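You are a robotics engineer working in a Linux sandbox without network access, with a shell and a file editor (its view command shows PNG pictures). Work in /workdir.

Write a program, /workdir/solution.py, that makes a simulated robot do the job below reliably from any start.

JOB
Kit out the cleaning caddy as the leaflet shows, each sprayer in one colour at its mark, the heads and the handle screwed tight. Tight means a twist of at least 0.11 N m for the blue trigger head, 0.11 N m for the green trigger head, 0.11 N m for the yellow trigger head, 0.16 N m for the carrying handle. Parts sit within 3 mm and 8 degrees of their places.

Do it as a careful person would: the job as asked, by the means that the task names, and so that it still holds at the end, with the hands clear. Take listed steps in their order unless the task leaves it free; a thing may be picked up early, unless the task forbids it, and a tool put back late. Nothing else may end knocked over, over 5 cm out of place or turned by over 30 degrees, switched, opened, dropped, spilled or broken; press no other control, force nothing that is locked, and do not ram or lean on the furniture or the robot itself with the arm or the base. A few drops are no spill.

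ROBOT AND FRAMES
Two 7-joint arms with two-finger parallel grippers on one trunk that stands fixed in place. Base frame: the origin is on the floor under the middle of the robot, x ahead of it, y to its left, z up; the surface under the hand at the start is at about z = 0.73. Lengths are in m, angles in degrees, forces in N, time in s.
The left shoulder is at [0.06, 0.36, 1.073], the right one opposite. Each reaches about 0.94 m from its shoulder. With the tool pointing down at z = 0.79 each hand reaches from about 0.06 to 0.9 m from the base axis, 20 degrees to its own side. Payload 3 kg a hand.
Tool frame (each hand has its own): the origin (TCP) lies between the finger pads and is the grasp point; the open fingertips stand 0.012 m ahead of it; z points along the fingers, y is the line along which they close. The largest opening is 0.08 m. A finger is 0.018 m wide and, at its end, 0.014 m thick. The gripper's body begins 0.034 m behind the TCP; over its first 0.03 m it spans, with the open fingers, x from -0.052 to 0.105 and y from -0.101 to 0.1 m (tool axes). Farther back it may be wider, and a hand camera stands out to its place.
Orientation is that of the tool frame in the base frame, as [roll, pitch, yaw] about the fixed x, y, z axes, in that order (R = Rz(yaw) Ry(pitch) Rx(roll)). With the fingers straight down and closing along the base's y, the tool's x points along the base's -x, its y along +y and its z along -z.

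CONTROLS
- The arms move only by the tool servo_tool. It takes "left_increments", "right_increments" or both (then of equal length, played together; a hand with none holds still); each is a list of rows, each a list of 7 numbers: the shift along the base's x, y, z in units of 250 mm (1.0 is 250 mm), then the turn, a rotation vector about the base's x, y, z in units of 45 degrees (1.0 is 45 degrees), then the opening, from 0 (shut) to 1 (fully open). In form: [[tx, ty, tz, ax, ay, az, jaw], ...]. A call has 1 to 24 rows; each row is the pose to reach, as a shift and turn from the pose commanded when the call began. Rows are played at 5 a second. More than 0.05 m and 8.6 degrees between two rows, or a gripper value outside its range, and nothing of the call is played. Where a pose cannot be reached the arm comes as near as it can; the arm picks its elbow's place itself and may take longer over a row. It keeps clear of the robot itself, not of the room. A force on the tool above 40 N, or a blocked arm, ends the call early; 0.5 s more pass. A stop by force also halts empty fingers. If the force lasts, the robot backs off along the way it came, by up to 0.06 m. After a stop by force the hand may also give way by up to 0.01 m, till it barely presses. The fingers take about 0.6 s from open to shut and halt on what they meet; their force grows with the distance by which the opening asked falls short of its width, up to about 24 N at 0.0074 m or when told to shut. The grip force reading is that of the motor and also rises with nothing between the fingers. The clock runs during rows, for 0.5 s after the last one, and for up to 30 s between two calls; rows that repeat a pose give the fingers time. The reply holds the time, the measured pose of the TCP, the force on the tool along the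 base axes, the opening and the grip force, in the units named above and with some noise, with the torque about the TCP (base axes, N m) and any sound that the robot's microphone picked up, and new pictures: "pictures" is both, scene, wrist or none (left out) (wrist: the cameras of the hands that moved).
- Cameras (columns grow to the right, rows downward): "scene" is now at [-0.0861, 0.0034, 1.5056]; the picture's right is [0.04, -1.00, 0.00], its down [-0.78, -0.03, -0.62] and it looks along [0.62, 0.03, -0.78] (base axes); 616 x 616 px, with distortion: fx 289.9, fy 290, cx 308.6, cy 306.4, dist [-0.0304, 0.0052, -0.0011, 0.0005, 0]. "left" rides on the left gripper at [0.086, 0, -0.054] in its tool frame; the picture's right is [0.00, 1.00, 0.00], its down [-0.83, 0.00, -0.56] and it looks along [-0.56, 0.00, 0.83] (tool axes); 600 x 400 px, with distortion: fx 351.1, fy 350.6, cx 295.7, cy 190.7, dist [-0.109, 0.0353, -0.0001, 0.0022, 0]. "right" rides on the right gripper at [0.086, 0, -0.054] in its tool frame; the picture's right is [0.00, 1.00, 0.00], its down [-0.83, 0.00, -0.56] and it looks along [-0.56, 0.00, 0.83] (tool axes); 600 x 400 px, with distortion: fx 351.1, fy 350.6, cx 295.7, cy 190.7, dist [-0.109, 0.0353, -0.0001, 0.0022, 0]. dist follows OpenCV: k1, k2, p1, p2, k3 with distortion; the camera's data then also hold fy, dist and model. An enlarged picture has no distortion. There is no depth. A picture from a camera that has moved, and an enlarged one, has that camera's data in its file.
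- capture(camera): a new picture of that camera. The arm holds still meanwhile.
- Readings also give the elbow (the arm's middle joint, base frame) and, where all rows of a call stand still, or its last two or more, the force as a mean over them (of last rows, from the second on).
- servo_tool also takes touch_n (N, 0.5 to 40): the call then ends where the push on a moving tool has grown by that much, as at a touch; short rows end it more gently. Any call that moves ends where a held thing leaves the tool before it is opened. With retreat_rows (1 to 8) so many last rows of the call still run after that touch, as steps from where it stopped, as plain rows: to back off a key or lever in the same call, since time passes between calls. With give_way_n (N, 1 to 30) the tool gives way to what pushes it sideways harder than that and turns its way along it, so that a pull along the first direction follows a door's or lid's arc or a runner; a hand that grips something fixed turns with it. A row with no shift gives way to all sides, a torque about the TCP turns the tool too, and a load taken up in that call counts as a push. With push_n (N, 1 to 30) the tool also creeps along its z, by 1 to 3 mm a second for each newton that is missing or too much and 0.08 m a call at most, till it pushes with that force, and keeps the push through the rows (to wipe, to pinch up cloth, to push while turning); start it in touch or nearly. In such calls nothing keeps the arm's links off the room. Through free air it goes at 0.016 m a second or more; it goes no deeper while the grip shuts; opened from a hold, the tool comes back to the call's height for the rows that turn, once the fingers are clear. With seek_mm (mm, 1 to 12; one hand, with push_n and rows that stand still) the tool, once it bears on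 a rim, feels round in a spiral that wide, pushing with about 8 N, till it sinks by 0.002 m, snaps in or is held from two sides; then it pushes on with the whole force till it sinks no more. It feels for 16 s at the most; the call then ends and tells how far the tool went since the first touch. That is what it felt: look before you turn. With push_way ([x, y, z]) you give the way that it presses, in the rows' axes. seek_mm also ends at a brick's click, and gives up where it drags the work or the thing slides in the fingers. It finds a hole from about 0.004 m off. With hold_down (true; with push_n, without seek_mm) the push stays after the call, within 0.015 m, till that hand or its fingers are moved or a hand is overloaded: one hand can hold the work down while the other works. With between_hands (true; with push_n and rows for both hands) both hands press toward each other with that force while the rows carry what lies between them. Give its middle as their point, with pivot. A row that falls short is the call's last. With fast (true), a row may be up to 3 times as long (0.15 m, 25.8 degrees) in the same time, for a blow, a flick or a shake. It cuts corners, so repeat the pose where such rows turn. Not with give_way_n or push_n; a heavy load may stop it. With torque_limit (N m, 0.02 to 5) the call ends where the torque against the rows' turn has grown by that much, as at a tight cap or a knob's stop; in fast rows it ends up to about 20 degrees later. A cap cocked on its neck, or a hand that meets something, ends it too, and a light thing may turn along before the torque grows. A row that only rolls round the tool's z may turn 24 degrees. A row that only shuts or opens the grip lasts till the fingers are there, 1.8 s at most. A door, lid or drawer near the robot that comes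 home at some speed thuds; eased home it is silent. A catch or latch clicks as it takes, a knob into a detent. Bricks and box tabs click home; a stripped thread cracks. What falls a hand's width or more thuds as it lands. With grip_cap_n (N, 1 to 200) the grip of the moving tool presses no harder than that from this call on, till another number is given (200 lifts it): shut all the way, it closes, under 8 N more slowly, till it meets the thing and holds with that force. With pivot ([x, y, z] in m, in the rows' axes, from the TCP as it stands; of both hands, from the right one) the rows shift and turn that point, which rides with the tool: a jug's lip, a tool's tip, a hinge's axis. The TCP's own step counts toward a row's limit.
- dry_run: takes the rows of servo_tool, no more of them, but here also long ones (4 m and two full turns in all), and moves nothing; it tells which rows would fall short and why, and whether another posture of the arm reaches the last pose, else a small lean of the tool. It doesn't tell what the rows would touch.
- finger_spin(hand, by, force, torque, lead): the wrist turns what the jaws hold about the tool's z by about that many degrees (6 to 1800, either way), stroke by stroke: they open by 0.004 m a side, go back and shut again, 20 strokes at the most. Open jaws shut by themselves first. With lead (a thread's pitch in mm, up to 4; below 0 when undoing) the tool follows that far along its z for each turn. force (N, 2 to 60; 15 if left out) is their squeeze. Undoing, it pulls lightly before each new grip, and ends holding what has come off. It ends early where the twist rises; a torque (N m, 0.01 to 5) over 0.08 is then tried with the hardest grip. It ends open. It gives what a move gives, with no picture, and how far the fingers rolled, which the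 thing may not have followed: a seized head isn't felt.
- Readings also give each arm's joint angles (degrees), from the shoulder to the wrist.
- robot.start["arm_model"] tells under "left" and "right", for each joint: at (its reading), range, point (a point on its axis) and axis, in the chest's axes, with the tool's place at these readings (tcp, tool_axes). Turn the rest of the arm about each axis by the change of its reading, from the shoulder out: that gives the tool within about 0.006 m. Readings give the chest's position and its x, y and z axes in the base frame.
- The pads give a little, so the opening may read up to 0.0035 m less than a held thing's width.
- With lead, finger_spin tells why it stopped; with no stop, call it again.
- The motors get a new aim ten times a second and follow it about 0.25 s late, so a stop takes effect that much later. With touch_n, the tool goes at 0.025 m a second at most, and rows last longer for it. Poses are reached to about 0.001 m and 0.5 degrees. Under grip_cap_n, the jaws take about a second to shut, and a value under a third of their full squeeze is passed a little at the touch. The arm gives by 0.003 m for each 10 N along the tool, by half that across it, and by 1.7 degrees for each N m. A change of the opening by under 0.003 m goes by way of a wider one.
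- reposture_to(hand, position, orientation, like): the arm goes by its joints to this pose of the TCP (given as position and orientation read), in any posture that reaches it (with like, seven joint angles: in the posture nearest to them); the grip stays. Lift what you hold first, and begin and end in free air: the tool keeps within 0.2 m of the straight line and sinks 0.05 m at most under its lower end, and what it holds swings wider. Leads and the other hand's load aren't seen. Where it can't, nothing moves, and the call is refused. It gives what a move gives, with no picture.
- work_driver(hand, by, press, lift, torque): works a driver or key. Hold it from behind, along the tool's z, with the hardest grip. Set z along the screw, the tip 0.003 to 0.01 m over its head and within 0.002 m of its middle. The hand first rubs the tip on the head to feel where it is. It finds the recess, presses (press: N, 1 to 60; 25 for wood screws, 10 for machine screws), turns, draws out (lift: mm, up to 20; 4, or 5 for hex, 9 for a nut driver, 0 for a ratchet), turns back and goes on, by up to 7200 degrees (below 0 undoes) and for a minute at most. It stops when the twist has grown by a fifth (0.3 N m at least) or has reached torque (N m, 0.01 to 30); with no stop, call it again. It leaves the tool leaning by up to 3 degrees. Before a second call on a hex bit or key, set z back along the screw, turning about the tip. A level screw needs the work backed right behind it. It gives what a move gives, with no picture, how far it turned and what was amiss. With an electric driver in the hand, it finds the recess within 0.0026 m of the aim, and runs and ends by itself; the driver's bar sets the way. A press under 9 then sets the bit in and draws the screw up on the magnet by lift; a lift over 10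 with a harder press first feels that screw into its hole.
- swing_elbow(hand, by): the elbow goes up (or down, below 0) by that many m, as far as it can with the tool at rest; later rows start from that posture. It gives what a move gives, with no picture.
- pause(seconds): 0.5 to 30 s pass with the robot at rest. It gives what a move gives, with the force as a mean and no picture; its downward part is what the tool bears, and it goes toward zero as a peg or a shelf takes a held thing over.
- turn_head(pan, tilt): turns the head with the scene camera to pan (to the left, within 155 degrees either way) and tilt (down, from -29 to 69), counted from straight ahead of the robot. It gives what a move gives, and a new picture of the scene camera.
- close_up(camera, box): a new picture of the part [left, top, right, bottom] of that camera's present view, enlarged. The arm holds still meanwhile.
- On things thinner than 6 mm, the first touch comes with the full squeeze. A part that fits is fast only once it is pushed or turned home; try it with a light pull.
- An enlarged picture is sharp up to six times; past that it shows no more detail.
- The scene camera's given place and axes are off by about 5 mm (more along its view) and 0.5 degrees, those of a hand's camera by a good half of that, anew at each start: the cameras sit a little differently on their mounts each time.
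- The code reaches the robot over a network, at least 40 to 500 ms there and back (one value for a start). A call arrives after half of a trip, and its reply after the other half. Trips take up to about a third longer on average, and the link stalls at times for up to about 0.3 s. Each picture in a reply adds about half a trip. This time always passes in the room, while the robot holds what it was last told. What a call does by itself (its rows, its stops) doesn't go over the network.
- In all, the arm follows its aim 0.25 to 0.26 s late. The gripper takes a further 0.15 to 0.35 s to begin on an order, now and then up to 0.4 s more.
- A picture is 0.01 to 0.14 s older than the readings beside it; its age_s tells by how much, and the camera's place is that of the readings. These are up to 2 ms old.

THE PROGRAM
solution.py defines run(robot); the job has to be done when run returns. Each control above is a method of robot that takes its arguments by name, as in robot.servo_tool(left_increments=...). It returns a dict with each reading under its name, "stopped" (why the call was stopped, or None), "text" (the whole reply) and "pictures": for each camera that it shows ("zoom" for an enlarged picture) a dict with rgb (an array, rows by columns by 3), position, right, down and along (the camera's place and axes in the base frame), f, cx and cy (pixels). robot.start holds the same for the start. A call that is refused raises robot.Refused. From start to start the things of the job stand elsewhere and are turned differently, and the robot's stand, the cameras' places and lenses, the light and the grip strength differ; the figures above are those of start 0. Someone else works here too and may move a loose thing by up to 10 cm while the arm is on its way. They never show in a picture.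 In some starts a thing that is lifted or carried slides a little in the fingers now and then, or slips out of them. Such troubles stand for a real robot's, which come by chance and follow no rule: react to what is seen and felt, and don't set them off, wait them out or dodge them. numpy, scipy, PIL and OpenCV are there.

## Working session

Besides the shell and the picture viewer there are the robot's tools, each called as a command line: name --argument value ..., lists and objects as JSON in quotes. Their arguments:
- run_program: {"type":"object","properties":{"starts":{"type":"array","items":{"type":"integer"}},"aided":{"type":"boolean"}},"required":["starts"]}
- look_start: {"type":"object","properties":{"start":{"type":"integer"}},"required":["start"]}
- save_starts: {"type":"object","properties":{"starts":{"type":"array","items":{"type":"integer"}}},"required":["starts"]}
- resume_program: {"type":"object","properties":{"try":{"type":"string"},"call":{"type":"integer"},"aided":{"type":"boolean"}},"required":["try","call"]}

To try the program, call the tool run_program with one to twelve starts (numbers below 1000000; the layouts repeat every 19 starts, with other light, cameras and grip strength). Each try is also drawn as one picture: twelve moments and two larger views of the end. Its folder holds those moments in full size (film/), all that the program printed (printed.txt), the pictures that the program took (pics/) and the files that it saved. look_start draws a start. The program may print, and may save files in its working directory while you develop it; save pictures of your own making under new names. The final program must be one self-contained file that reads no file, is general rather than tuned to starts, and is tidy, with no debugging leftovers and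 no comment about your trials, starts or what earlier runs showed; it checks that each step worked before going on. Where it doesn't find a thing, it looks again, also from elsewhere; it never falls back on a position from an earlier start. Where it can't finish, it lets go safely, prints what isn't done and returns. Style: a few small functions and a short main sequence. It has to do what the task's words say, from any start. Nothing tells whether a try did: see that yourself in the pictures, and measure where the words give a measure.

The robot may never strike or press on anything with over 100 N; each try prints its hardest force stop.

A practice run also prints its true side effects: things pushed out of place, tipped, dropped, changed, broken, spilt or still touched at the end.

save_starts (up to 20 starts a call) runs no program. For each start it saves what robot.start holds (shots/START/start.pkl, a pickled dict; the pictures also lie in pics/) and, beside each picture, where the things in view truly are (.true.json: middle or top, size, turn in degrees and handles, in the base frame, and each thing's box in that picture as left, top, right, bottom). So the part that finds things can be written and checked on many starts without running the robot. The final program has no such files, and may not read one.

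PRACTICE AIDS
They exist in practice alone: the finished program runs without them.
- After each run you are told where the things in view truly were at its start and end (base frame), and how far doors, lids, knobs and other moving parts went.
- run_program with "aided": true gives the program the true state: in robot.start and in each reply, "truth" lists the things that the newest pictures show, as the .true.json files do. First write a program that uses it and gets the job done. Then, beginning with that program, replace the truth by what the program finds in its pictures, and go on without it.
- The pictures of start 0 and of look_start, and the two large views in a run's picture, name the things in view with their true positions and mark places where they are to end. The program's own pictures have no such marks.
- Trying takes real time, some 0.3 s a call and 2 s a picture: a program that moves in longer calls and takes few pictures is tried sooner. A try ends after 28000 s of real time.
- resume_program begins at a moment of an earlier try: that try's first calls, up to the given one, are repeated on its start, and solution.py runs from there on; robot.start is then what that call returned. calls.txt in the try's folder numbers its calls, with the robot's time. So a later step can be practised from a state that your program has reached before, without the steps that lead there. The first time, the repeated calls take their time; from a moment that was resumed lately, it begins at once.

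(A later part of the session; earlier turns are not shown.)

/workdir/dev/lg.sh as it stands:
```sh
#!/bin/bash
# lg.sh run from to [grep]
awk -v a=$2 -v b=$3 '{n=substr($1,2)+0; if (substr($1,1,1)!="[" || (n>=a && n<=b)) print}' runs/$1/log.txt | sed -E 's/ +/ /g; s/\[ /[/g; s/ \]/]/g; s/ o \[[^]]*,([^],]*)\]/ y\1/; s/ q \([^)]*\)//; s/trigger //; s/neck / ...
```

run_program --starts '[529,530,531,532,533,534,535,536,537,538]' --aided true

```text
start 529: the program ran to its end; ended at 1121 s after 315 calls; force stops 0; side effects: none; picture: runs/034_start529/film.png
truly, at the start (base frame, m): cleaning caddy middle [0.586, -0.078, 0.751], turned -66.0 degrees; blue-banded bottle middle [0.36, 0.168, 0.782], turned 109.0 degrees; blue neck ring middle [0.404, 0.008, 0.734], turned -169.0 degrees; dip tube middle [0.64, 0.25, 0.797], turned -90.0 degrees; green-banded bottle middle [0.527, 0.342, 0.782], turned -96.0 degrees; green neck ring middle [0.39, -0.091, 0.734], turned -95.0 degrees; dip tube middle [0.64, 0.2, 0.797], turned -90.0 degrees; yellow-banded bottle middle [0.48, 0.192, 0.782], turned -28.0 degrees; yellow neck ring middle [0.387, 0.257, 0.734], turned 132.0 degrees; dip tube middle [0.64, 0.15, 0.797], turned -90.0 degrees; pumice block middle [0.601, -0.458, 0.748], turned -180.0 degrees; round scrubbing brush middle [0.758, -0.465, 0.76], turned -100.0 degrees; small orange funnel middle [0.572, -0.297, 0.759], turned -9.0 degrees; blue trigger head middle [0.514, -0.36, 0.756], turned 0.0 degrees; green trigger head middle [0.409, -0.449, 0.756], turned -135.0 degrees; yellow trigger head middle [0.365, -0.187, 0.756], turned 84.0 degrees
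truly, at the end (base frame, m): cleaning caddy middle [0.587, -0.078, 0.751], turned -66.0 degrees; blue-banded bottle middle [0.582, 0.03, 0.79], turned 112.0 degrees; blue neck ring middle [0.583, 0.03, 0.82], turned -177.0 degrees; green-banded bottle middle [0.624, -0.061, 0.79], turned -158.0 degrees; green neck ring middle [0.624, -0.061, 0.82], turned -89.0 degrees; dip tube middle [0.623, -0.061, 0.803], turned -98.0 degrees; yellow-banded bottle middle [0.665, -0.152, 0.79], turned -68.0 degrees; yellow neck ring middle [0.665, -0.153, 0.82], turned 137.0 degrees; dip tube middle [0.583, 0.029, 0.803], turned -97.0 degrees; pumice block middle [0.509, -0.003, 0.756], turned 115.0 degrees; round scrubbing brush middle [0.596, -0.194, 0.768], turned 41.0 degrees; small orange funnel middle [0.565, -0.143, 0.789], turned 180.0 degrees; blue trigger head middle [0.579, 0.038, 0.854], turned -65.0 degrees; green trigger head middle [0.62, -0.053, 0.854], turned -65.0 degrees; yellow trigger head middle [0.661, -0.144, 0.854], turned -67.0 degrees; carrying handle middle [0.564, -0.088, 0.838], turned -65.0 degrees
Setback: test drop.
Setback: test drop.
Setback: test drop.

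start 530: the program ran to its end; ended at 1048 s after 261 calls; force stops 0; side effects: none; picture: runs/034_start530/film.png
truly, at the start (base frame, m): cleaning caddy middle [0.445, -0.054, 0.751], turned 108.0 degrees; blue-banded bottle middle [0.337, 0.396, 0.782], turned -116.0 degrees; blue neck ring middle [0.457, 0.245, 0.734], turned 136.0 degrees; dip tube middle [0.583, 0.289, 0.797], turned -88.0 degrees; green-banded bottle middle [0.674, 0.175, 0.782], turned -153.0 degrees; green neck ring middle [0.355, 0.244, 0.734], turned -86.0 degrees; dip tube middle [0.584, 0.239, 0.797], turned -88.0 degrees; yellow-banded bottle middle [0.636, 0.057, 0.782], turned -41.0 degrees; yellow neck ring middle [0.342, 0.171, 0.734], turned -69.0 degrees; dip tube middle [0.586, 0.189, 0.797], turned -88.0 degrees; pumice block middle [0.623, -0.323, 0.748], turned 27.0 degrees; round scrubbing brush middle [0.531, -0.287, 0.76], turned -41.0 degrees; small orange funnel middle [0.708, -0.421, 0.759], turned -46.0 degrees; blue trigger head middle [0.412, -0.373, 0.756], turned -14.0 degrees; green trigger head middle [0.348, -0.457, 0.756], turned -153.0 degrees; yellow trigger head middle [0.423, -0.297, 0.756], turned -158.0 degrees
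truly, at the end (base frame, m): cleaning caddy middle [0.445, -0.054, 0.751], turned 108.0 degrees; blue-banded bottle middle [0.44, -0.162, 0.79], turned -72.0 degrees; blue neck ring middle [0.439, -0.162, 0.82], turned 139.0 degrees; dip tube middle [0.376, 0.027, 0.803], turned -88.0 degrees; green-banded bottle middle [0.407, -0.066, 0.79], turned 108.0 degrees; green neck ring middle [0.406, -0.066, 0.82], turned -81.0 degrees; dip tube middle [0.407, -0.067, 0.803], turned 166.0 degrees; yellow-banded bottle middle [0.376, 0.028, 0.79], turned -72.0 degrees; yellow neck ring middle [0.376, 0.027, 0.82], turned -66.0 degrees; dip tube middle [0.44, -0.162, 0.803], turned -87.0 degrees; pumice block middle [0.4, 0.239, 0.748], turned 26.0 degrees; round scrubbing brush middle [0.52, -0.481, 0.76], turned -41.0 degrees; small orange funnel middle [0.708, -0.421, 0.759], turned -46.0 degrees; blue trigger head middle [0.415, -0.252, 0.745], turned -93.0 degrees; green trigger head middle [0.359, -0.481, 0.756], turned 147.0 degrees; yellow trigger head middle [0.421, -0.3, 0.756], turned -158.0 degrees
Setback: the blue bottle is gone from its place.
Setback: test drop.
Setback: the yellow bottle has moved.
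Setback: test drop.
Setback: test drop.
Stopped: there is no room to grasp the blue trigger head. Not done: blue trigger head, green trigger head, yellow trigger head, handle, brush, pumice, funnel.

start 531: the program ran to its end; ended at 1327 s after 355 calls; force stops 0; side effects: none; picture: runs/034_start531/film.png
truly, at the start (base frame, m): cleaning caddy middle [0.439, -0.086, 0.751], turned -85.0 degrees; blue-banded bottle middle [0.614, 0.002, 0.782], turned 65.0 degrees; blue neck ring middle [0.393, 0.229, 0.734], turned -75.0 degrees; dip tube middle [0.496, 0.287, 0.797], turned -74.0 degrees; green-banded bottle middle [0.343, 0.167, 0.782], turned 83.0 degrees; green neck ring middle [0.303, 0.265, 0.734], turned -155.0 degrees; dip tube middle [0.51, 0.239, 0.797], turned -74.0 degrees; yellow-banded bottle middle [0.286, -0.084, 0.782], turned 161.0 degrees; yellow neck ring middle [0.294, 0.044, 0.734], turned 128.0 degrees; dip tube middle [0.523, 0.191, 0.797], turned -74.0 degrees; pumice block middle [0.437, -0.403, 0.748], turned -119.0 degrees; round scrubbing brush middle [0.657, -0.481, 0.76], turned 31.0 degrees; small orange funnel middle [0.528, -0.426, 0.759], turned 18.0 degrees; blue trigger head middle [0.276, -0.299, 0.756], turned 10.0 degrees; green trigger head middle [0.359, -0.396, 0.756], turned 94.0 degrees; yellow trigger head middle [0.447, -0.316, 0.756], turned 152.0 degrees
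truly, at the end (base frame, m): cleaning caddy middle [0.437, -0.086, 0.751], turned -88.0 degrees; blue-banded bottle middle [0.473, 0.015, 0.79], turned 90.0 degrees; blue neck ring middle [0.473, 0.015, 0.82], turned -77.0 degrees; dip tube middle [0.481, -0.184, 0.803], turned -76.0 degrees; green-banded bottle middle [0.477, -0.085, 0.79], turned -89.0 degrees; green neck ring middle [0.477, -0.085, 0.82], turned -155.0 degrees; dip tube middle [0.477, -0.085, 0.803], turned -74.0 degrees; yellow-banded bottle middle [0.481, -0.185, 0.79], turned -180.0 degrees; yellow neck ring middle [0.482, -0.184, 0.82], turned 125.0 degrees; dip tube middle [0.472, 0.015, 0.803], turned -75.0 degrees; pumice block middle [0.392, 0.011, 0.756], turned 93.0 degrees; round scrubbing brush middle [0.401, -0.198, 0.768], turned 30.0 degrees; small orange funnel middle [0.393, -0.138, 0.789], turned -42.0 degrees; blue trigger head middle [0.472, 0.024, 0.854], turned -88.0 degrees; green trigger head middle [0.477, -0.076, 0.854], turned -88.0 degrees; yellow trigger head middle [0.481, -0.176, 0.854], turned -88.0 degrees
Setback: test drop.
Setback: test drop.
Setback: the arm fell short.
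Setback: test drop.
Setback: stopped in row 7 (right hand): the held thing left the tool; the commanded pose is now the measured one.

start 532: the program ran to its end; ended at 1017 s after 314 calls; force stops 0; side effects: none; picture: runs/034_start532/film.png
truly, at the start (base frame, m): cleaning caddy middle [0.585, -0.007, 0.751], turned -90.0 degrees; blue-banded bottle middle [0.698, 0.273, 0.782], turned -62.0 degrees; blue neck ring middle [0.463, 0.136, 0.734], turned 171.0 degrees; dip tube middle [0.558, 0.411, 0.797], turned -87.0 degrees; green-banded bottle middle [0.445, 0.044, 0.782], turned -3.0 degrees; green neck ring middle [0.433, 0.343, 0.734], turned 123.0 degrees; dip tube middle [0.561, 0.361, 0.797], turned -87.0 degrees; yellow-banded bottle middle [0.534, 0.205, 0.782], turned -99.0 degrees; yellow neck ring middle [0.375, 0.012, 0.734], turned 56.0 degrees; dip tube middle [0.563, 0.311, 0.797], turned -87.0 degrees; pumice block middle [0.596, -0.364, 0.748], turned 96.0 degrees; round scrubbing brush middle [0.727, -0.059, 0.76], turned 53.0 degrees; small orange funnel middle [0.44, -0.086, 0.759], turned -18.0 degrees; blue trigger head middle [0.441, -0.269, 0.756], turned -82.0 degrees; green trigger head middle [0.524, -0.42, 0.756], turned -71.0 degrees; yellow trigger head middle [0.528, -0.291, 0.756], turned -58.0 degrees
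truly, at the end (base frame, m): cleaning caddy middle [0.584, -0.007, 0.751], turned -90.0 degrees; blue-banded bottle middle [0.625, 0.092, 0.79], turned -93.0 degrees; blue neck ring middle [0.625, 0.092, 0.82], turned 166.0 degrees; dip tube middle [0.624, -0.107, 0.803], turned -48.0 degrees; green-banded bottle middle [0.624, -0.008, 0.79], turned -3.0 degrees; green neck ring middle [0.624, -0.008, 0.82], turned 123.0 degrees; dip tube middle [0.625, -0.007, 0.803], turned -130.0 degrees; yellow-banded bottle middle [0.624, -0.108, 0.79], turned -93.0 degrees; yellow neck ring middle [0.624, -0.108, 0.82], turned 53.0 degrees; dip tube middle [0.625, 0.093, 0.803], turned -93.0 degrees; pumice block middle [0.546, 0.092, 0.756], turned -90.0 degrees; round scrubbing brush middle [0.543, -0.117, 0.768], turned -146.0 degrees; small orange funnel middle [0.538, -0.057, 0.789], turned -61.0 degrees; blue trigger head middle [0.625, 0.101, 0.854], turned -91.0 degrees; green trigger head middle [0.625, 0.001, 0.854], turned -91.0 degrees; yellow trigger head middle [0.624, -0.099, 0.854], turned -91.0 degrees
Setback: test drop.
Setback: test drop.
Setback: test drop.

start 533: the program ran to its end; ended at 1087 s after 331 calls; force stops 0; side effects: none; picture: runs/034_start533/film.png
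truly, at the start (base frame, m): cleaning caddy middle [0.439, 0.038, 0.751], turned -6.0 degrees; blue-banded bottle middle [0.602, 0.206, 0.782], turned 107.0 degrees; blue neck ring middle [0.324, 0.37, 0.734], turned -81.0 degrees; dip tube middle [0.63, 0.467, 0.797], turned -118.0 degrees; green-banded bottle middle [0.395, 0.4, 0.782], turned 131.0 degrees; green neck ring middle [0.387, 0.193, 0.734], turned -138.0 degrees; dip tube middle [0.606, 0.423, 0.797], turned -118.0 degrees; yellow-banded bottle middle [0.398, 0.3, 0.782], turned 2.0 degrees; yellow neck ring middle [0.476, 0.174, 0.734], turned 62.0 degrees; dip tube middle [0.582, 0.379, 0.797], turned -118.0 degrees; pumice block middle [0.577, -0.155, 0.748], turned -90.0 degrees; round scrubbing brush middle [0.597, -0.276, 0.76], turned 79.0 degrees; small orange funnel middle [0.492, -0.312, 0.759], turned -177.0 degrees; blue trigger head middle [0.49, -0.134, 0.756], turned -29.0 degrees; green trigger head middle [0.343, -0.309, 0.756], turned -159.0 degrees; yellow trigger head middle [0.362, -0.118, 0.756], turned -165.0 degrees
truly, at the end (base frame, m): cleaning caddy middle [0.439, 0.037, 0.751], turned -6.0 degrees; blue-banded bottle middle [0.343, 0.087, 0.79], turned 82.0 degrees; blue neck ring middle [0.344, 0.087, 0.82], turned -76.0 degrees; green-banded bottle middle [0.443, 0.077, 0.79], turned 82.0 degrees; green neck ring middle [0.443, 0.077, 0.82], turned -133.0 degrees; dip tube middle [0.443, 0.077, 0.803], turned -114.0 degrees; yellow-banded bottle middle [0.542, 0.067, 0.79], turned -9.0 degrees; yellow neck ring middle [0.542, 0.067, 0.82], turned 61.0 degrees; dip tube middle [0.343, 0.088, 0.803], turned -114.0 degrees; pumice block middle [0.336, 0.007,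 0.756], turned -6.0 degrees; round scrubbing brush middle [0.543, -0.013, 0.768], turned 134.0 degrees; small orange funnel middle [0.484, -0.015, 0.789], turned -174.0 degrees; blue trigger head middle [0.335, 0.088, 0.854], turned -6.0 degrees; green trigger head middle [0.434, 0.078, 0.854], turned -5.0 degrees; yellow trigger head middle [0.534, 0.068, 0.854], turned -7.0 degrees; carrying handle middle [0.436, 0.012, 0.838], turned 176.0 degrees
Setback: test drop.
Setback: test drop.
Setback: the handle could not be grasped.
Setback: the handle could not be grasped.
Setback: test drop.

start 534: the program ran to its end; ended at 1361 s after 402 calls; force stops 0; side effects: none; picture: runs/034_start534/film.png
truly, at the start (base frame, m): cleaning caddy middle [0.516, -0.039, 0.751], turned -100.0 degrees; blue-banded bottle middle [0.357, 0.102, 0.782], turned 84.0 degrees; blue neck ring middle [0.421, 0.345, 0.734], turned 96.0 degrees; dip tube middle [0.513, 0.284, 0.797], turned -91.0 degrees; green-banded bottle middle [0.681, 0.135, 0.782], turned 67.0 degrees; green neck ring middle [0.309, 0.348, 0.734], turned -97.0 degrees; dip tube middle [0.512, 0.234, 0.797], turned -91.0 degrees; yellow-banded bottle middle [0.361, 0.022, 0.782], turned -144.0 degrees; yellow neck ring middle [0.522, 0.405, 0.734], turned -144.0 degrees; dip tube middle [0.511, 0.184, 0.797], turned -91.0 degrees; pumice block middle [0.366, -0.275, 0.748], turned -47.0 degrees; round scrubbing brush middle [0.326, -0.162, 0.76], turned 108.0 degrees; small orange funnel middle [0.459, -0.425, 0.759], turned 83.0 degrees; blue trigger head middle [0.324, -0.375, 0.756], turned 143.0 degrees; green trigger head middle [0.338, -0.466, 0.756], turned 156.0 degrees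; yellow trigger head middle [0.452, -0.276, 0.756], turned -25.0 degrees
truly, at the end (base frame, m): cleaning caddy middle [0.519, -0.037, 0.751], turned -100.0 degrees; blue-banded bottle middle [0.575, 0.055, 0.79], turned 78.0 degrees; blue neck ring middle [0.575, 0.055, 0.82], turned 114.0 degrees; green-banded bottle middle [0.558, -0.044, 0.79], turned -103.0 degrees; green neck ring middle [0.558, -0.045, 0.82], turned -58.0 degrees; yellow-banded bottle middle [0.541, -0.143, 0.79], turned 167.0 degrees; yellow neck ring middle [0.541, -0.143, 0.82], turned -155.0 degrees; pumice block middle [0.17, -0.11, 0.063], turned -138.0 degrees; round scrubbing brush middle [0.461, -0.138, 0.768], turned 99.0 degrees; small orange funnel middle [0.459, -0.425, 0.759], turned 83.0 degrees; blue trigger head middle [0.576, 0.063, 0.854], turned -100.0 degrees; green trigger head middle [0.559, -0.036, 0.854], turned -100.0 degrees; yellow trigger head middle [0.542, -0.134, 0.854], turned -99.0 degrees; carrying handle middle [0.494, -0.033, 0.838], turned 81.0 degrees; tube rack middle [0.51, 0.266, 0.783], turned -91.0 degrees
Setback: stopped in row 13 (left hand): the held thing left the tool; the commanded pose is now the measured one.
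Setback: test drop.
Setback: test drop.
Setback: test drop.
Stopped: the pumice is nowhere to be seen. Not done: pumice, funnel.

start 535: the program ran to its end; ended at 1047 s after 310 calls; force stops 0; side effects: none; picture: runs/034_start535/film.png
truly, at the start (base frame, m): cleaning caddy middle [0.452, -0.004, 0.751], turned 97.0 degrees; blue-banded bottle middle [0.649, 0.155, 0.782], turned 58.0 degrees; blue neck ring middle [0.309, 0.353, 0.734], turned 146.0 degrees; dip tube middle [0.599, 0.368, 0.797], turned -93.0 degrees; green-banded bottle middle [0.686, 0.268, 0.782], turned 102.0 degrees; green neck ring middle [0.449, 0.502, 0.734], turned -132.0 degrees; dip tube middle [0.596, 0.318, 0.797], turned -93.0 degrees; yellow-banded bottle middle [0.386, 0.405, 0.782], turned -20.0 degrees; yellow neck ring middle [0.415, 0.286, 0.734], turned -7.0 degrees; dip tube middle [0.593, 0.268, 0.797], turned -93.0 degrees; pumice block middle [0.546, -0.394, 0.748], turned -50.0 degrees; round scrubbing brush middle [0.638, 0.035, 0.76], turned 87.0 degrees; small orange funnel middle [0.673, -0.392, 0.759], turned -92.0 degrees; blue trigger head middle [0.349, -0.254, 0.756], turned 103.0 degrees; green trigger head middle [0.407, -0.38, 0.756], turned 156.0 degrees; yellow trigger head middle [0.457, -0.244, 0.756], turned 40.0 degrees
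truly, at the end (base frame, m): cleaning caddy middle [0.452, -0.005, 0.751], turned 97.0 degrees; blue-banded bottle middle [0.425, -0.109, 0.79], turned 4.0 degrees; blue neck ring middle [0.424, -0.109, 0.82], turned 135.0 degrees; dip tube middle [0.401, 0.09, 0.803], turned -103.0 degrees; green-banded bottle middle [0.413, -0.009, 0.79], turned 94.0 degrees; green neck ring middle [0.413, -0.01, 0.82], turned -131.0 degrees; yellow-banded bottle middle [0.401, 0.09, 0.79], turned 4.0 degrees; yellow neck ring middle [0.401, 0.09, 0.82], turned -12.0 degrees; pumice block middle [0.504, -0.1, 0.756], turned -84.0 degrees; round scrubbing brush middle [0.478, 0.108, 0.768], turned 166.0 degrees; small orange funnel middle [0.493, 0.05, 0.789], turned 21.0 degrees; blue trigger head middle [0.425, -0.117, 0.854], turned 96.0 degrees; green trigger head middle [0.414, -0.018, 0.854], turned 96.0 degrees; yellow trigger head middle [0.402, 0.081, 0.854], turned 96.0 degrees; carrying handle middle [0.477, -0.002, 0.838], turned 97.0 degrees; tube rack middle [0.596, 0.318, 0.783], turned -93.0 degrees
Setback: test drop.
Setback: test drop.
Setback: test drop.

start 536: the program ran to its end; ended at 1475 s after 399 calls; force stops 0; side effects: none; picture: runs/034_start536/film.png
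truly, at the start (base frame, m): cleaning caddy middle [0.504, 0.053, 0.751], turned -175.0 degrees; blue-banded bottle middle [0.561, 0.204, 0.782], turned -114.0 degrees; blue neck ring middle [0.445, 0.5, 0.734], turned -87.0 degrees; dip tube middle [0.599, 0.472, 0.797], turned -119.0 degrees; green-banded bottle middle [0.778, 0.334, 0.782], turned 91.0 degrees; green neck ring middle [0.7, 0.148, 0.734], turned 3.0 degrees; dip tube middle [0.574, 0.428, 0.797], turned -119.0 degrees; yellow-banded bottle middle [0.372, 0.436, 0.782], turned 66.0 degrees; yellow neck ring middle [0.479, 0.256, 0.734], turned 64.0 degrees; dip tube middle [0.549, 0.384, 0.797], turned -119.0 degrees; pumice block middle [0.533, -0.201, 0.748], turned 104.0 degrees; round scrubbing brush middle [0.634, -0.374, 0.76], turned 21.0 degrees; small orange funnel middle [0.458, -0.367, 0.759], turned -161.0 degrees; blue trigger head middle [0.448, -0.207, 0.756], turned 148.0 degrees; green trigger head middle [0.453, -0.285, 0.756], turned 23.0 degrees; yellow trigger head middle [0.41, -0.132, 0.756], turned 15.0 degrees
truly, at the end (base frame, m): cleaning caddy middle [0.5, 0.051, 0.751], turned -174.0 degrees; blue-banded bottle middle [0.604, 0.022, 0.79], turned -86.0 degrees; blue neck ring middle [0.604, 0.021, 0.82], turned -83.0 degrees; dip tube middle [0.406, 0.0, 0.803], turned -118.0 degrees; green-banded bottle middle [0.505, 0.011, 0.79], turned 93.0 degrees; green neck ring middle [0.504, 0.011, 0.82], turned -39.0 degrees; dip tube middle [0.504, 0.011, 0.803], turned -117.0 degrees; yellow-banded bottle middle [0.406, 0.0, 0.79], turned 96.0 degrees; yellow neck ring middle [0.406, 0.001, 0.82], turned 73.0 degrees; dip tube middle [0.605, 0.022, 0.803], turned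 -115.0 degrees; pumice block middle [0.595, 0.101, 0.755], turned 6.0 degrees; round scrubbing brush middle [0.388, 0.079, 0.768], turned -48.0 degrees; small orange funnel middle [0.445, 0.091, 0.789], turned -44.0 degrees; blue trigger head middle [0.613, 0.022, 0.854], turned -174.0 degrees; green trigger head middle [0.513, 0.012, 0.854], turned -176.0 degrees; yellow trigger head middle [0.414, 0.004, 0.855], turned -153.0 degrees
Setback: test drop.
Setback: test drop.
Setback: test drop.
Setback: the pumice could not be grasped.
Setback: the pumice could not be grasped.
Setback: the pumice could not be grasped.
Setback: the pumice could not be grasped.
Setback: the pumice could not be grasped.
Setback: the pumice could not be grasped.

start 537: the program ran to its end; ended at 1257 s after 369 calls; force stops 0; side effects: none; picture: runs/034_start537/film.png
truly, at the start (base frame, m): cleaning caddy middle [0.503, -0.01, 0.751], turned 149.0 degrees; blue-banded bottle middle [0.36, 0.363, 0.782], turned 2.0 degrees; blue neck ring middle [0.316, 0.245, 0.734], turned 93.0 degrees; dip tube middle [0.51, 0.322, 0.797], turned -123.0 degrees; green-banded bottle middle [0.378, 0.478, 0.782], turned 36.0 degrees; green neck ring middle [0.606, 0.414, 0.734], turned -8.0 degrees; dip tube middle [0.482, 0.281, 0.797], turned -123.0 degrees; yellow-banded bottle middle [0.261, -0.025, 0.782], turned -24.0 degrees; yellow neck ring middle [0.267, 0.311, 0.734], turned 143.0 degrees; dip tube middle [0.455, 0.239, 0.797], turned -123.0 degrees; pumice block middle [0.382, -0.241, 0.748], turned -84.0 degrees; round scrubbing brush middle [0.38, -0.349, 0.76], turned -100.0 degrees; small orange funnel middle [0.474, -0.336, 0.759], turned 86.0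 degrees; blue trigger head middle [0.272, -0.294, 0.756], turned -103.0 degrees; green trigger head middle [0.421, -0.51, 0.756], turned -51.0 degrees; yellow trigger head middle [0.279, -0.137, 0.756], turned 122.0 degrees
truly, at the end (base frame, m): cleaning caddy middle [0.502, -0.011, 0.751], turned 149.0 degrees; blue-banded bottle middle [0.566, -0.097, 0.79], turned -32.0 degrees; blue neck ring middle [0.566, -0.097, 0.82], turned 89.0 degrees; green-banded bottle middle [0.481, -0.045, 0.79], turned 56.0 degrees; green neck ring middle [0.481, -0.045, 0.82], turned -13.0 degrees; dip tube middle [0.481, -0.046, 0.803], turned -123.0 degrees; yellow-banded bottle middle [0.396, 0.007, 0.79], turned 57.0 degrees; yellow neck ring middle [0.396, 0.007, 0.82], turned 168.0 degrees; dip tube middle [0.567, -0.097, 0.803], turned -122.0 degrees; pumice block middle [0.608, -0.029, 0.755], turned -31.0 degrees; round scrubbing brush middle [0.428, 0.081, 0.768], turned -70.0 degrees; small orange funnel middle [0.485, 0.055, 0.789], turned -6.0 degrees; blue trigger head middle [0.574, -0.102, 0.854], turned 149.0 degrees; green trigger head middle [0.489, -0.05, 0.854], turned 148.0 degrees; yellow trigger head middle [0.404, 0.002, 0.854], turned 150.0 degrees; carrying handle middle [0.515, 0.01, 0.838], turned 150.0 degrees
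Setback: test drop.
Setback: the yellow bottle is gone from its place.
Setback: the arm fell short.
Setback: the arm fell short.
Setback: the arm fell short.
Setback: the arm fell short.
Setback: the arm fell short.
Setback: test drop.
Setback: the pumice has moved.
Setback: the arm fell short.
Setback: the pumice has moved.
Setback: test drop.
Setback: the pumice has moved.
Setback: the pumice has moved.

start 538: the program ran to its end; ended at 1121 s after 330 calls; force stops 0; side effects: none; picture: runs/034_start538/film.png
truly, at the start (base frame, m): cleaning caddy middle [0.478, -0.104, 0.751], turned -5.0 degrees; blue-banded bottle middle [0.668, 0.304, 0.782], turned -145.0 degrees; blue neck ring middle [0.52, 0.375, 0.734], turned 118.0 degrees; dip tube middle [0.574, 0.254, 0.797], turned -103.0 degrees; green-banded bottle middle [0.34, 0.106, 0.782], turned -166.0 degrees; green neck ring middle [0.341, 0.186, 0.734], turned -131.0 degrees; dip tube middle [0.563, 0.206, 0.797], turned -103.0 degrees; yellow-banded bottle middle [0.462, 0.081, 0.782], turned 96.0 degrees; yellow neck ring middle [0.315, 0.316, 0.734], turned 101.0 degrees; dip tube middle [0.552, 0.157, 0.797], turned -103.0 degrees; pumice block middle [0.684, -0.388, 0.748], turned 70.0 degrees; round scrubbing brush middle [0.547, -0.308, 0.76], turned 141.0 degrees; small orange funnel middle [0.473, -0.477, 0.759], turned 133.0 degrees; blue trigger head middle [0.34, -0.362, 0.756], turned 14.0 degrees; green trigger head middle [0.372, -0.517, 0.756], turned -76.0 degrees; yellow trigger head middle [0.336, -0.291, 0.756], turned 10.0 degrees
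truly, at the end (base frame, m): cleaning caddy middle [0.476, -0.103, 0.751], turned -6.0 degrees; blue-banded bottle middle [0.381, -0.053, 0.79], turned 172.0 degrees; blue neck ring middle [0.381, -0.053, 0.82], turned 111.0 degrees; green-banded bottle middle [0.48, -0.063, 0.79], turned 171.0 degrees; green neck ring middle [0.481, -0.063, 0.82], turned -130.0 degrees; dip tube middle [0.481, -0.063, 0.803], turned -99.0 degrees; yellow-banded bottle middle [0.579, -0.073, 0.79], turned 84.0 degrees; yellow neck ring middle [0.58, -0.073, 0.82], turned 101.0 degrees; dip tube middle [0.381, -0.053, 0.803], turned -114.0 degrees; pumice block middle [0.373, -0.132, 0.756], turned -6.0 degrees; round scrubbing brush middle [0.581, -0.153, 0.769], turned -150.0 degrees; small orange funnel middle [0.521, -0.154, 0.789], turned 126.0 degrees; blue trigger head middle [0.372, -0.053, 0.854], turned -5.0 degrees; green trigger head middle [0.472, -0.062, 0.854], turned -7.0 degrees; yellow trigger head middle [0.571, -0.073, 0.854], turned 0.0 degrees; carrying handle middle [0.474, -0.128, 0.838], turned 175.0 degrees
Setback: test drop.
Setback: the blue trigger head has moved.
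Setback: test drop.
Setback: the blue trigger head is gone from its place.
Setback: test drop.
```

```bash
cd /workdir; W=170 bash dev/lg.sh 034_start530 0 9999 "plan|HARNESS|SETBACK|identified|reviewed" | tail -14; echo; W=170 bash dev/lg.sh 034_start536 0 9999 "plan|HARNESS|SETBACK|identified|reviewed|tightened" | tail -32
```

```text
[163 544] HARNESS blue head 16 27 [0.43 -0.25 0.92 65.34 -0.12]
[165 550] SETBACK test drop
[171 567] identified blue head 0.65 [409.15 -264.79 746.18] 81.61 None
[171 567] plan blue head right 0.08 None [0.39 -0.27 0.77 -60. 0.] [0.42 -0.26 0.77 -60. 0.] 81.61 81.61 None
[180 605] identified blue head 0.62 [438.08 -253.03 749.] 100.33 None
[180 605] plan blue head right 0.00 None [0.51 -0.23 0.75 100. 0.] [0.47 -0.24 0.75 100. 0.] 100.33 100.33 None
[217 786] identified blue head 0.53 [410.16 -265.51 749.47] 98.84 None
[217 786] plan blue head right 0.00 None [0.49 -0.26 0.77 80. 0.] [0.42 -0.26 0.77 80. 0.] 98.84 98.84 None
[226 829] identified blue head 0.52 [402.19 -264.2 749.57] 99.40 None
[226 829] plan blue head right 0.00 None [0.48 -0.26 0.77 100. 0.] [0.41 -0.26 0.77 100. 0.] 99.40 99.40 None
[236 870] identified blue head 0.59 [389.44 -259.53 749.81] 100.05 None
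[236 870] plan brush right 0.02 0.03 [0.53 -0.29 0.78 -59.49 0.] [0.52 -0.48 0.78 -59.49 0.] 0.00 0.00 None
[245 925] plan green head right 2.67 0.02 [0.34 -0.46 0.78 27.41 12.] [0.35 -0.48 0.78 -32.59 12.] 0.00 0.00 None
[252 968] plan pumice right 1.70 0.03 [0.62 -0.32 0.77 26.71 0.] [0.4 0.24 0.77 26.71 0.] 0.00 0.00 None

[269 884] plan funnel right 12.69 0.01 [0.46 -0.37 0.78 60.41 55.] [0.45 0.09 0.81 126.06 55.] 0.00 0.00 caddy
[273 909] HARNESS funnel 19 34 [0.44 -0.05 1.01 104.21 34.]
[275 918] SETBACK test drop
[287 966] identified funnel 0.77 [484.44 -135.09 756.82] 110.70 None
[287 966] reviewed green head 0.12
[287 966] reviewed yellow head 1.59
[287 966] reviewed handle -0.03
[287 966] plan funnel right 15.84 0.01 [0.48 -0.09 0.74 97.89 0.] [0.44 -0.19 0.74 97.89 -0.] 110.70 110.70 None
[299 1029] identified funnel 0.78 [443.28 -233.73 756.42] 111.05 None
[299 1029] plan funnel right 10.30 0.01 [0.44 -0.18 0.75 97.25 34.] [0.44 -0.2 0.79 97.25 -53.05] 111.05 24.00 None
[311 1078] identified funnel 0.98 [439.66 -209.51 730.] 0.00 None
[311 1078] plan funnel right 12.58 0.01 [0.44 -0.21 0.78 -45.73 55.] [0.45 0.09 0.81 126.06 55.] 0.00 0.00 caddy
[322 1127] plan pumice right 7.82 0.06 [0.61 -0.08 0.77 94.39 0.] [0.48 -0.2 0.77 154.39 0.] 0.00 0.00 None
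[329 1168] plan pumice left 7.41 0.06 [0.48 -0.2 0.77 -25.72 -34.] [0.59 0.1 0.78 -83.99 -34.] 0.00 0.00 caddy
[332 1182] SETBACK the pumice could not be grasped
[338 1203] identified pumice 0.84 [478.53 -198.83 730.] 0.00 None
[338 1203] plan pumice left 9.34 0.06 [0.48 -0.2 0.77 -205.64 34.] [0.59 0.1 0.78 96.01 34.] 0.00 0.00 caddy
[341 1224] SETBACK the pumice could not be grasped
[347 1246] identified pumice 0.84 [478.59 -198.68 730.] 0.00 None
[347 1246] plan pumice left 17.41 0.06 [0.48 -0.2 0.77 -25.67 -34.] [0.59 0.1 0.78 -83.99 -34.] 0.00 0.00 caddy
[350 1265] SETBACK the pumice could not be grasped
[357 1290] identified pumice 0.85 [478.61 -198.66 730.] 0.00 None
[357 1290] plan pumice left 17.09 0.06 [0.48 -0.2 0.77 -25.91 -34.] [0.59 0.1 0.78 -83.99 -34.] 0.00 0.00 caddy
[360 1310] SETBACK the pumice could not be grasped
[367 1333] identified pumice 0.87 [478.63 -198.67 730.] 0.00 None
[367 1333] plan pumice left 17.40 0.06 [0.48 -0.2 0.77 -25.58 -34.] [0.59 0.1 0.78 -83.99 -34.] 0.00 0.00 caddy
[370 1352] SETBACK the pumice could not be grasped
[377 1376] identified pumice 0.86 [478.58 -198.63 730.] 0.00 None
[377 1376] plan pumice left 17.39 0.06 [0.48 -0.2 0.77 -25.49 -34.] [0.59 0.1 0.78 -83.99 -34.] 0.00 0.00 caddy
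[380 1397] SETBACK the pumice could not be grasped
[387 1422] identified pumice 0.86 [478.39 -198.48 730.] 0.00 None
[387 1422] plan pumice left 17.40 0.06 [0.48 -0.2 0.77 -25.52 -34.] [0.59 0.1 0.78 -83.99 -34.] 0.00 0.00 caddy
```

```bash
cd /workdir; W=170 bash dev/lg.sh 034_start537 0 9999 "plan|HARNESS|SETBACK|identified|reviewed" | head -50; echo; W=170 bash dev/lg.sh 034_start538 0 9999 "HARNESS|SETBACK|identified|reviewed|tightened|settled .*head"
```

```text
[19 70] plan blue bottle left 1.69 0.03 [0.36 0.36 0.82 30.63 12.] [0.57 -0.1 0.83 -1. 12.] 0.00 0.00 caddy
[30 101] plan green bottle left 0.77 0.03 [0.38 0.48 0.82 5.97 0.] [0.48 -0.04 0.83 28.98 0.] 0.00 0.00 caddy
[40 145] plan yellow bottle left 0.08 0.03 [0.26 -0.03 0.82 20.66 0.] [0.4 0.01 0.83 14.05 0.] 0.00 0.00 caddy
[43 153] HARNESS yellow bottle 6 11 [0.33 -0.01 0.91 17.21 -0.1]
[45 158] SETBACK test drop
[52 178] identified yellow bottle 0.61 [338.61 -21.93 752.47] 91.41 None
[52 178] plan yellow bottle left 15.64 0.04 [0.31 -0.06 0.75 -127.85 0.] [0.76 0.35 0.75 82.15 0.] 91.41 91.41 None
[66 242] identified yellow bottle 0.62 [752.77 297.02 750.14] 88.86 None
[66 242] plan yellow bottle left 6.73 0.03 [0.76 0.39 0.75 82.71 24.] [0.76 0.36 0.82 -37.29 -64.86] 88.86 0.00 None
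[67 250] SETBACK the yellow bottle is gone from its place
[68 254] SETBACK the arm fell short
[69 255] SETBACK the arm fell short
[70 257] SETBACK the arm fell short
[74 269] identified yellow bottle 0.65 [820.53 269.39 750.9] 89.48 None
[74 269] plan yellow bottle left 11.96 0.04 [0.83 0.32 0.75 -117.04 12.] [0.76 0.35 0.75 -97.04 12.] 89.48 89.48 None
[75 281] SETBACK the arm fell short
[75 281] plan yellow bottle left 13.05 0.04 [0.83 0.32 0.75 42.96 0.] [0.76 0.35 0.75 52.96 -0.01] 89.48 89.48 None
[76 284] SETBACK the arm fell short
[76 284] plan yellow bottle left 13.19 0.04 [0.83 0.32 0.75 -57.04 -24.] [0.76 0.35 0.75 -67.04 -24.01] 89.48 89.48 None
[87 317] identified yellow bottle 0.63 [783.65 299.31 751.06] 89.71 None
[87 317] plan yellow bottle left 6.77 0.03 [0.75 0.39 0.75 109.84 34.] [0.76 0.36 0.83 -40.16 -55.71] 89.71 0.00 None
[96 351] plan yellow bottle left 0.06 0.03 [0.76 0.36 0.82 -42.19 0.] [0.4 0.01 0.83 -30.95 -0.] 0.00 0.00 caddy
[104 375] plan blue ring right 2.42 0.04 [0.32 0.25 0.74 46.27 0.] [0.57 -0.1 0.83 44.25 0.] 0.00 0.00 blue bottle
[115 407] plan green ring left 1.79 0.04 [0.61 0.41 0.74 -88.61 0.] [0.48 -0.04 0.83 -90.2 0.] 0.00 0.00 green bottle
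[124 434] plan yellow ring left 5.38 0.04 [0.27 0.31 0.75 -14.16 34.] [0.4 0.01 0.83 14.42 34.] 0.00 0.00 yellow bottle
[132 460] plan blue tube left 0.08 0.01 [0.45 0.24 0.85 26.36 0.] [0.57 -0.1 0.86 29.82 0.] 0.00 0.00 blue bottle
[140 484] plan green tube left 0.03 0.01 [0.48 0.28 0.85 26.48 0.] [0.48 -0.04 0.86 29.69 0.] 0.00 0.00 green bottle
[148 510] plan yellow tube left 0.03 0.01 [0.51 0.32 0.85 26.46 0.] [0.4 0.01 0.86 29.56 0.] 0.00 0.00 yellow bottle
[151 519] HARNESS yellow tube 8 15 [0.47 0.22 0.98 27.42 0.07]
[153 523] SETBACK test drop
[165 568] identified yellow tube 0.84 [597.41 181.14 733.43] 84.21 None
[165 568] plan yellow tube left 14.44 0.00 [0.63 0.1 0.76 23.13 0.] [0.68 0.44 0.76 23.13 0.] 84.21 84.21 None
[178 625] identified yellow tube 0.84 [642.58 519.25 732.43] 84.03 None
[178 625] plan yellow tube left 7.05 0.01 [0.68 0.42 0.75 -66.76 24.] [0.4 0.01 0.86 -129.81 -60.03] 84.03 0.00 yellow bottle
[189 681] plan green head right 1.76 0.02 [0.43 -0.52 0.77 128.15 0.] [0.48 -0.04 0.88 -15.48 0.] 0.00 0.00 green bottle
[214 755] plan yellow head left 0.92 0.02 [0.27 -0.13 0.77 -58.18 0.] [0.4 0.01 0.88 -15.51 0.] 0.00 0.00 yellow bottle
[237 821] plan blue head left 5.48 0.02 [0.27 -0.3 0.78 -103.74 -12.] [0.57 -0.1 0.88 -195.15 -12.] 0.00 0.00 blue bottle
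[266 900] plan handle right 1.13 0.02 [0.66 -0.29 0.88 103.73 0.] [0.52 0.01 0.91 146.93 0.] 0.00 0.00 caddy
[299 1003] plan brush right 4.96 0.03 [0.38 -0.35 0.78 43.75 34.] [0.43 0.08 0.79 73.68 34.] 0.00 0.00 caddy
[308 1032] plan pumice left 8.59 0.06 [0.38 -0.24 0.77 4.98 34.] [0.61 -0.03 0.78 58.74 34.] 0.00 0.00 caddy
[311 1047] SETBACK the pumice has moved
[312 1048] plan pumice left 8.70 0.06 [0.39 -0.24 0.77 -174.31 34.] [0.61 -0.03 0.78 58.74 34.] 0.00 0.00 caddy
[313 1053] SETBACK the arm fell short
[315 1055] plan pumice left 8.59 0.06 [0.39 -0.24 0.77 -174.31 -34.] [0.61 -0.03 0.78 -121.26 -34.] 0.00 0.00 caddy
[318 1067] SETBACK the pumice has moved
[319 1069] plan pumice left 10.05 0.06 [0.38 -0.24 0.77 -0.78 -34.] [0.61 -0.03 0.78 -121.26 -34.] 0.00 0.00 caddy
[323 1085] HARNESS pumice 24 32 [0.63 0.01 0.99 -121.26 -34.]
[326 1094] SETBACK test drop
[332 1111] identified pumice 1.00 [674.55 93.75 730.] 0.00 None
[332 1111] reviewed blue head 0.32

[65 219] HARNESS yellow ring 11 18 [0.45 0.12 0.89 71.75 0.1]
[67 224] SETBACK test drop
[79 268] identified yellow ring 0.82 [438.34 125.58 730.] 0.00 None
[113 373] SETBACK the blue head has moved
[117 382] HARNESS blue head 10 19 [0.37 -0.29 0.92 18.57 12.]
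[119 388] SETBACK test drop
[132 432] identified blue head 0.81 [386.69 -265.16 763.75] 103.45 None
[143 477] SETBACK the blue head is gone from its place
[148 496] identified blue head 0.77 [461.96 -276.96 783.63] 179.80 None
[162 558] identified blue head 0.76 [505.84 429.1 749.69] 99.70 None
[173 615] identified blue head 0.73 [476.74 414.57 750.98] 102.02 None
[185 666] identified blue head 0.88 [486.17 448.49 730.] 0.00 None
[203 730] tightened blue head 736.26 (0 0 0.08 0.18 0.26)
[205 733] settled blue head 0.91 [0.77 0.32 0.41] 0.19 0.67
[225 795] tightened green head 737.15 (0 0 0.06 0.20 0.31)
[227 799] settled green head 0.91 [1.2 0.03 0.28] 0.54 -1.03
[236 822] settled yellow head 0.91 [0.7 -0.27 0.53] 0.14 -0.11
[254 873] tightened yellow head 736.79 (0 0 0.07 0.14 0.25 0.34)
[256 877] settled yellow head 0.83 [-0.66 -0.67 0.2] 0.20 5.04
[288 976] tightened handle 1438.42 (0 0 0.13 0.14 0.18 0.22 0.22 0.25 0.30)
[312 1058] HARNESS pumice 7 13 [0.54 -0.35 0.83 69.95 -0.11]
[314 1062] SETBACK test drop
[320 1079] identified pumice 0.77 [532.73 -344.16 730.] 0.00 None
```

```bash
cd /workdir; cat dev/tr.py | head -20; python dev/tr.py 034_start536 "yellow trigger" 240 399 | awk 'NR==1||NR%6==0' | head -40;  W=190 bash dev/lg.sh 034_start536 329 332
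```

```text
import sys,pickle,glob,numpy as np
run,name,a,b=sys.argv[1:5]; last=None
for n in range(int(a),int(b)):
    try: r=pickle.load(open(f'runs/{run}/call{n:04d}.pkl','rb'))
    except FileNotFoundError: break
    T=[(t['centre'],t['yaw'],t['tilt']) for t in (r.get('truth') or []) if name in t['name']]
    if T and T!=last: print(n,T); last=T
240 [([0.414, 0.001, 0.854], -174.0, 0)]
341 [([0.418, -0.003, 0.855], -170.0, 3)]
370 [([0.418, -0.002, 0.855], -163.0, 3)]
[329 1168] R 6 p [0.4805,-0.2013,0.8114] y-25.8 F [-0.5,-0.2,0.2] w 73.0 
[329 1168] fit pumice q0.72 d [-0.8 1. 0.] ERR [0.2 -0. 1.1] yaw 0.3 tilt 0.0/90 
[329 1168] fit pumice q0.72 d [0.3 -0.1 0.] ERR [0.2 -0. 1.1] yaw 0.3 tilt 0.0/90 
[329 1168] fit pumice q0.72 d [0.3 -0. 0.] ERR [0.2 -0. 1.1] yaw 0.3 tilt 0.0/90 
[329 1168] ADVANCE
[329 1168] plan pumice left 7.41 0.06 [0.48 -0.2 0.77 -25.72 -34.] [0.59 0.1 0.78 -83.99 -34.] 0.00 0.00 caddy
[330 1173] R 16 p [0.4774,-0.5157,1.098] y-120.0 F [-0.4,-0.2,-0.6] w 73.0 
[331 1179] L 23 p [0.4555,-0.1868,0.8059] y154.4 F [0.0,0.0,0.2] w 75.4 
[331 1179] fit pumice q0.62 d [-0.6 -0.2 0.] ERR [-0.5 -0.3 1.1] yaw -1.4 tilt 0.0/90 
[331 1179] fit pumice q0.62 d [1.4 -0.9 0.] ERR [-0.5 -0.3 1.1] yaw -1.4 tilt 0.0/90 
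[331 1179] fit pumice q0.62 d [0.9 -0.6 0.] ERR [-0.5 -0.3 1.1] yaw -1.4 tilt 0.0/90 
[332 1182] L 12 t6 p [0.4729,-0.1986,0.7906] y153.1 F [-0.2,0.4,0.5] w 75.4 10 (left hand): the arm was blocked (forearm on something outside (the left forearm leant on something, up to 44 N
[332 1182] SETBACK the pumice could not be grasped
[332 1182] ADVANCE
```

```bash
cd /workdir; W=190 bash dev/lg.sh 034_start538 236 256 "\] [RL] |settled|fit yellow"; python dev/tr.py 034_start538 "yellow trigger" 236 260;  python dev/tr.py 034_start538 "yellow-banded" 236 260
```

```text
[236 822] R 6 p [0.5883,-0.0724,0.9256] y-170.5 F [-0.2,0.7,0.1] w 33.5 
[236 822] fit yellow head q0.91 d [0.7 -0.3 0.5] ERR [-0.3 0.6 -0.1] yaw 0.5 tilt 0.1/0 
[236 822] settled yellow head 0.91 [0.7 -0.27 0.53] 0.14 -0.11
[236 822] fit yellow head q0.90 d [0.8 -0.2 -0.] ERR [-0.1 0.7 -0.7] yaw 0.4
[237 824] R 3 p [0.5833,-0.0727,0.9212] y-170.4 F [-0.3,-0.1,-0.3] w 35.9 
[237 824] fit yellow head q0.86 d [-0.3 0.1 1.1] ERR [-0.4 0.4 0.5] yaw 0.5 tilt 0.4/0 
[238 828] R 12 t6 p [0.5823,-0.073,0.8768] y-170.4 F [0.2,0.3,0.8] w 35.9 
[238 828] fit yellow head q0.94 d [-0.1 -0.2 0.1] ERR [-0.7 0.4 0.5] yaw 0.3 tilt 0.2/0 
[239 829] R 2 p [0.5829,-0.0728,0.8771] y-170.4 F [-0.2,0.1,0.2] w 19.7 
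[240 830] R 1 {'push_n': 4} p [0.583,-0.0728,0.877] y-170.3 F [0.3,0.0,2.3] w 19.7 
[241 832] R 5 {'push_n': 4} p [0.5833,-0.0735,0.8764] y119.9 F [-0.7,-1.3,3.7] w 19.7 
[242 838] R 17 p [0.5838,-0.072,0.8752] y-60.3 F [-0.4,-0.5,0.4] w 19.7 
[243 841] R 12 {'push_n': 4} p [0.5839,-0.0726,0.8735] y119.8 F [-1.6,-1.2,3.8] w 19.7 
[244 847] R 17 p [0.5841,-0.072,0.8752] y-60.3 F [-0.7,-0.2,-0.3] w 19.7 
[245 850] R 12 {'push_n': 4} p [0.5842,-0.0723,0.8734] y119.7 F [-1.5,-2.8,3.0] w 19.7 
[246 855] R 17 p [0.5845,-0.0717,0.8726] y-60.1 F [-0.4,-0.3,0.7] Tz -0.07 w 19.7 
[247 858] R 12 {'push_n': 4} p [0.5844,-0.0728,0.8709] y119.6 F [-1.7,-2.3,3.0] Tz -0.06 w 19.7 
[248 864] R 17 p [0.5853,-0.0725,0.8709] y-60.1 F [-0.8,-1.4,-0.6] w 19.7 
[249 866] R 6 {'push_n': 4} p [0.5851,-0.0716,0.8703] y-145.6 F [-2.3,-0.4,2.1] w 19.7 
[250 869] R 24 {'push_n': 4} p [0.5853,-0.0724,0.8701] y-177.3 F [-1.5,0.7,1.2] w 19.7 10 (right hand): the torque grew by the amount asked; the command 
[251 870] R 2 p [0.5854,-0.0725,0.87] y-179.7 F [-1.7,-1.2,0.2] Tz 0.07 w 19.7 
[252 871] R 2 p [0.5852,-0.0729,0.8701] y177.8 F [-0.9,-1.1,2.8] Tz 0.14 w 19.7 
[253 872] R 2 p [0.585,-0.0727,0.8701] y175.7 F [-1.2,-1.4,2.5] Tz 0.25 w 19.7 
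[254 873] R 2 p [0.5852,-0.0729,0.8701] y173.1 F [-2.4,-0.7,0.2] Tz 0.34 w 19.7 
[255 875] R 2 p [0.5855,-0.0727,0.8702] y172.5 F [-0.4,0.5,-0.4] w 33.4 
[256 877] R 6 p [0.5858,-0.0713,0.9151] y172.6 F [-0.5,0.3,-0.9] w 33.4 
[256 877] fit yellow head q0.83 d [-0.7 -0.7 0.2] ERR [0.3 0.5 0.6] yaw -0.3 tilt 0.2/0 
[256 877] settled yellow head 0.83 [-0.66 -0.67 0.2] 0.20 5.04
[256 877] fit yellow head q0.57 d [-0.2 0. -0.] ERR [0.7 1.8 0.3] yaw -3.9
236 [([0.574, -0.075, 0.86], 9.0, 0)]
239 [([0.573, -0.074, 0.861], 9.0, 0)]
240 [([0.573, -0.074, 0.86], 10.0, 0)]
241 [([0.578, -0.065, 0.86], -60.0, 0)]
242 [([0.579, -0.064, 0.86], -60.0, 1)]
243 [([0.588, -0.08, 0.858], 120.0, 1)]
244 [([0.588, -0.08, 0.859], 120.0, 1)]
245 [([0.58, -0.065, 0.857], -60.0, 1)]
246 [([0.58, -0.064, 0.857], -60.0, 1)]
247 [([0.588, -0.081, 0.856], 120.0, 1)]
248 [([0.589, -0.08, 0.856], 120.0, 1)]
249 [([0.578, -0.077, 0.855], 34.0, 2)]
250 [([0.577, -0.073, 0.855], 3.0, 2)]
251 [([0.577, -0.073, 0.855], 0.0, 2)]
252 [([0.577, -0.073, 0.855], -2.0, 2)]
253 [([0.576, -0.072, 0.855], -4.0, 2)]
254 [([0.577, -0.072, 0.855], -6.0, 2)]
255 [([0.572, -0.074, 0.854], 0.0, 0)]
236 [([0.582, -0.073, 0.79], 85.0, 0)]
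241 [([0.582, -0.073, 0.79], 84.0, 0)]
242 [([0.583, -0.073, 0.79], 85.0, 1)]
246 [([0.583, -0.073, 0.791], 85.0, 1)]
247 [([0.583, -0.073, 0.79], 85.0, 1)]
248 [([0.583, -0.072, 0.791], 85.0, 1)]
249 [([0.583, -0.072, 0.791], 85.0, 2)]
250 [([0.583, -0.073, 0.791], 86.0, 2)]
251 [([0.583, -0.073, 0.791], 84.0, 2)]
252 [([0.583, -0.073, 0.791], 82.0, 2)]
254 [([0.583, -0.073, 0.791], 81.0, 2)]
255 [([0.581, -0.074, 0.79], 85.0, 0)]
```

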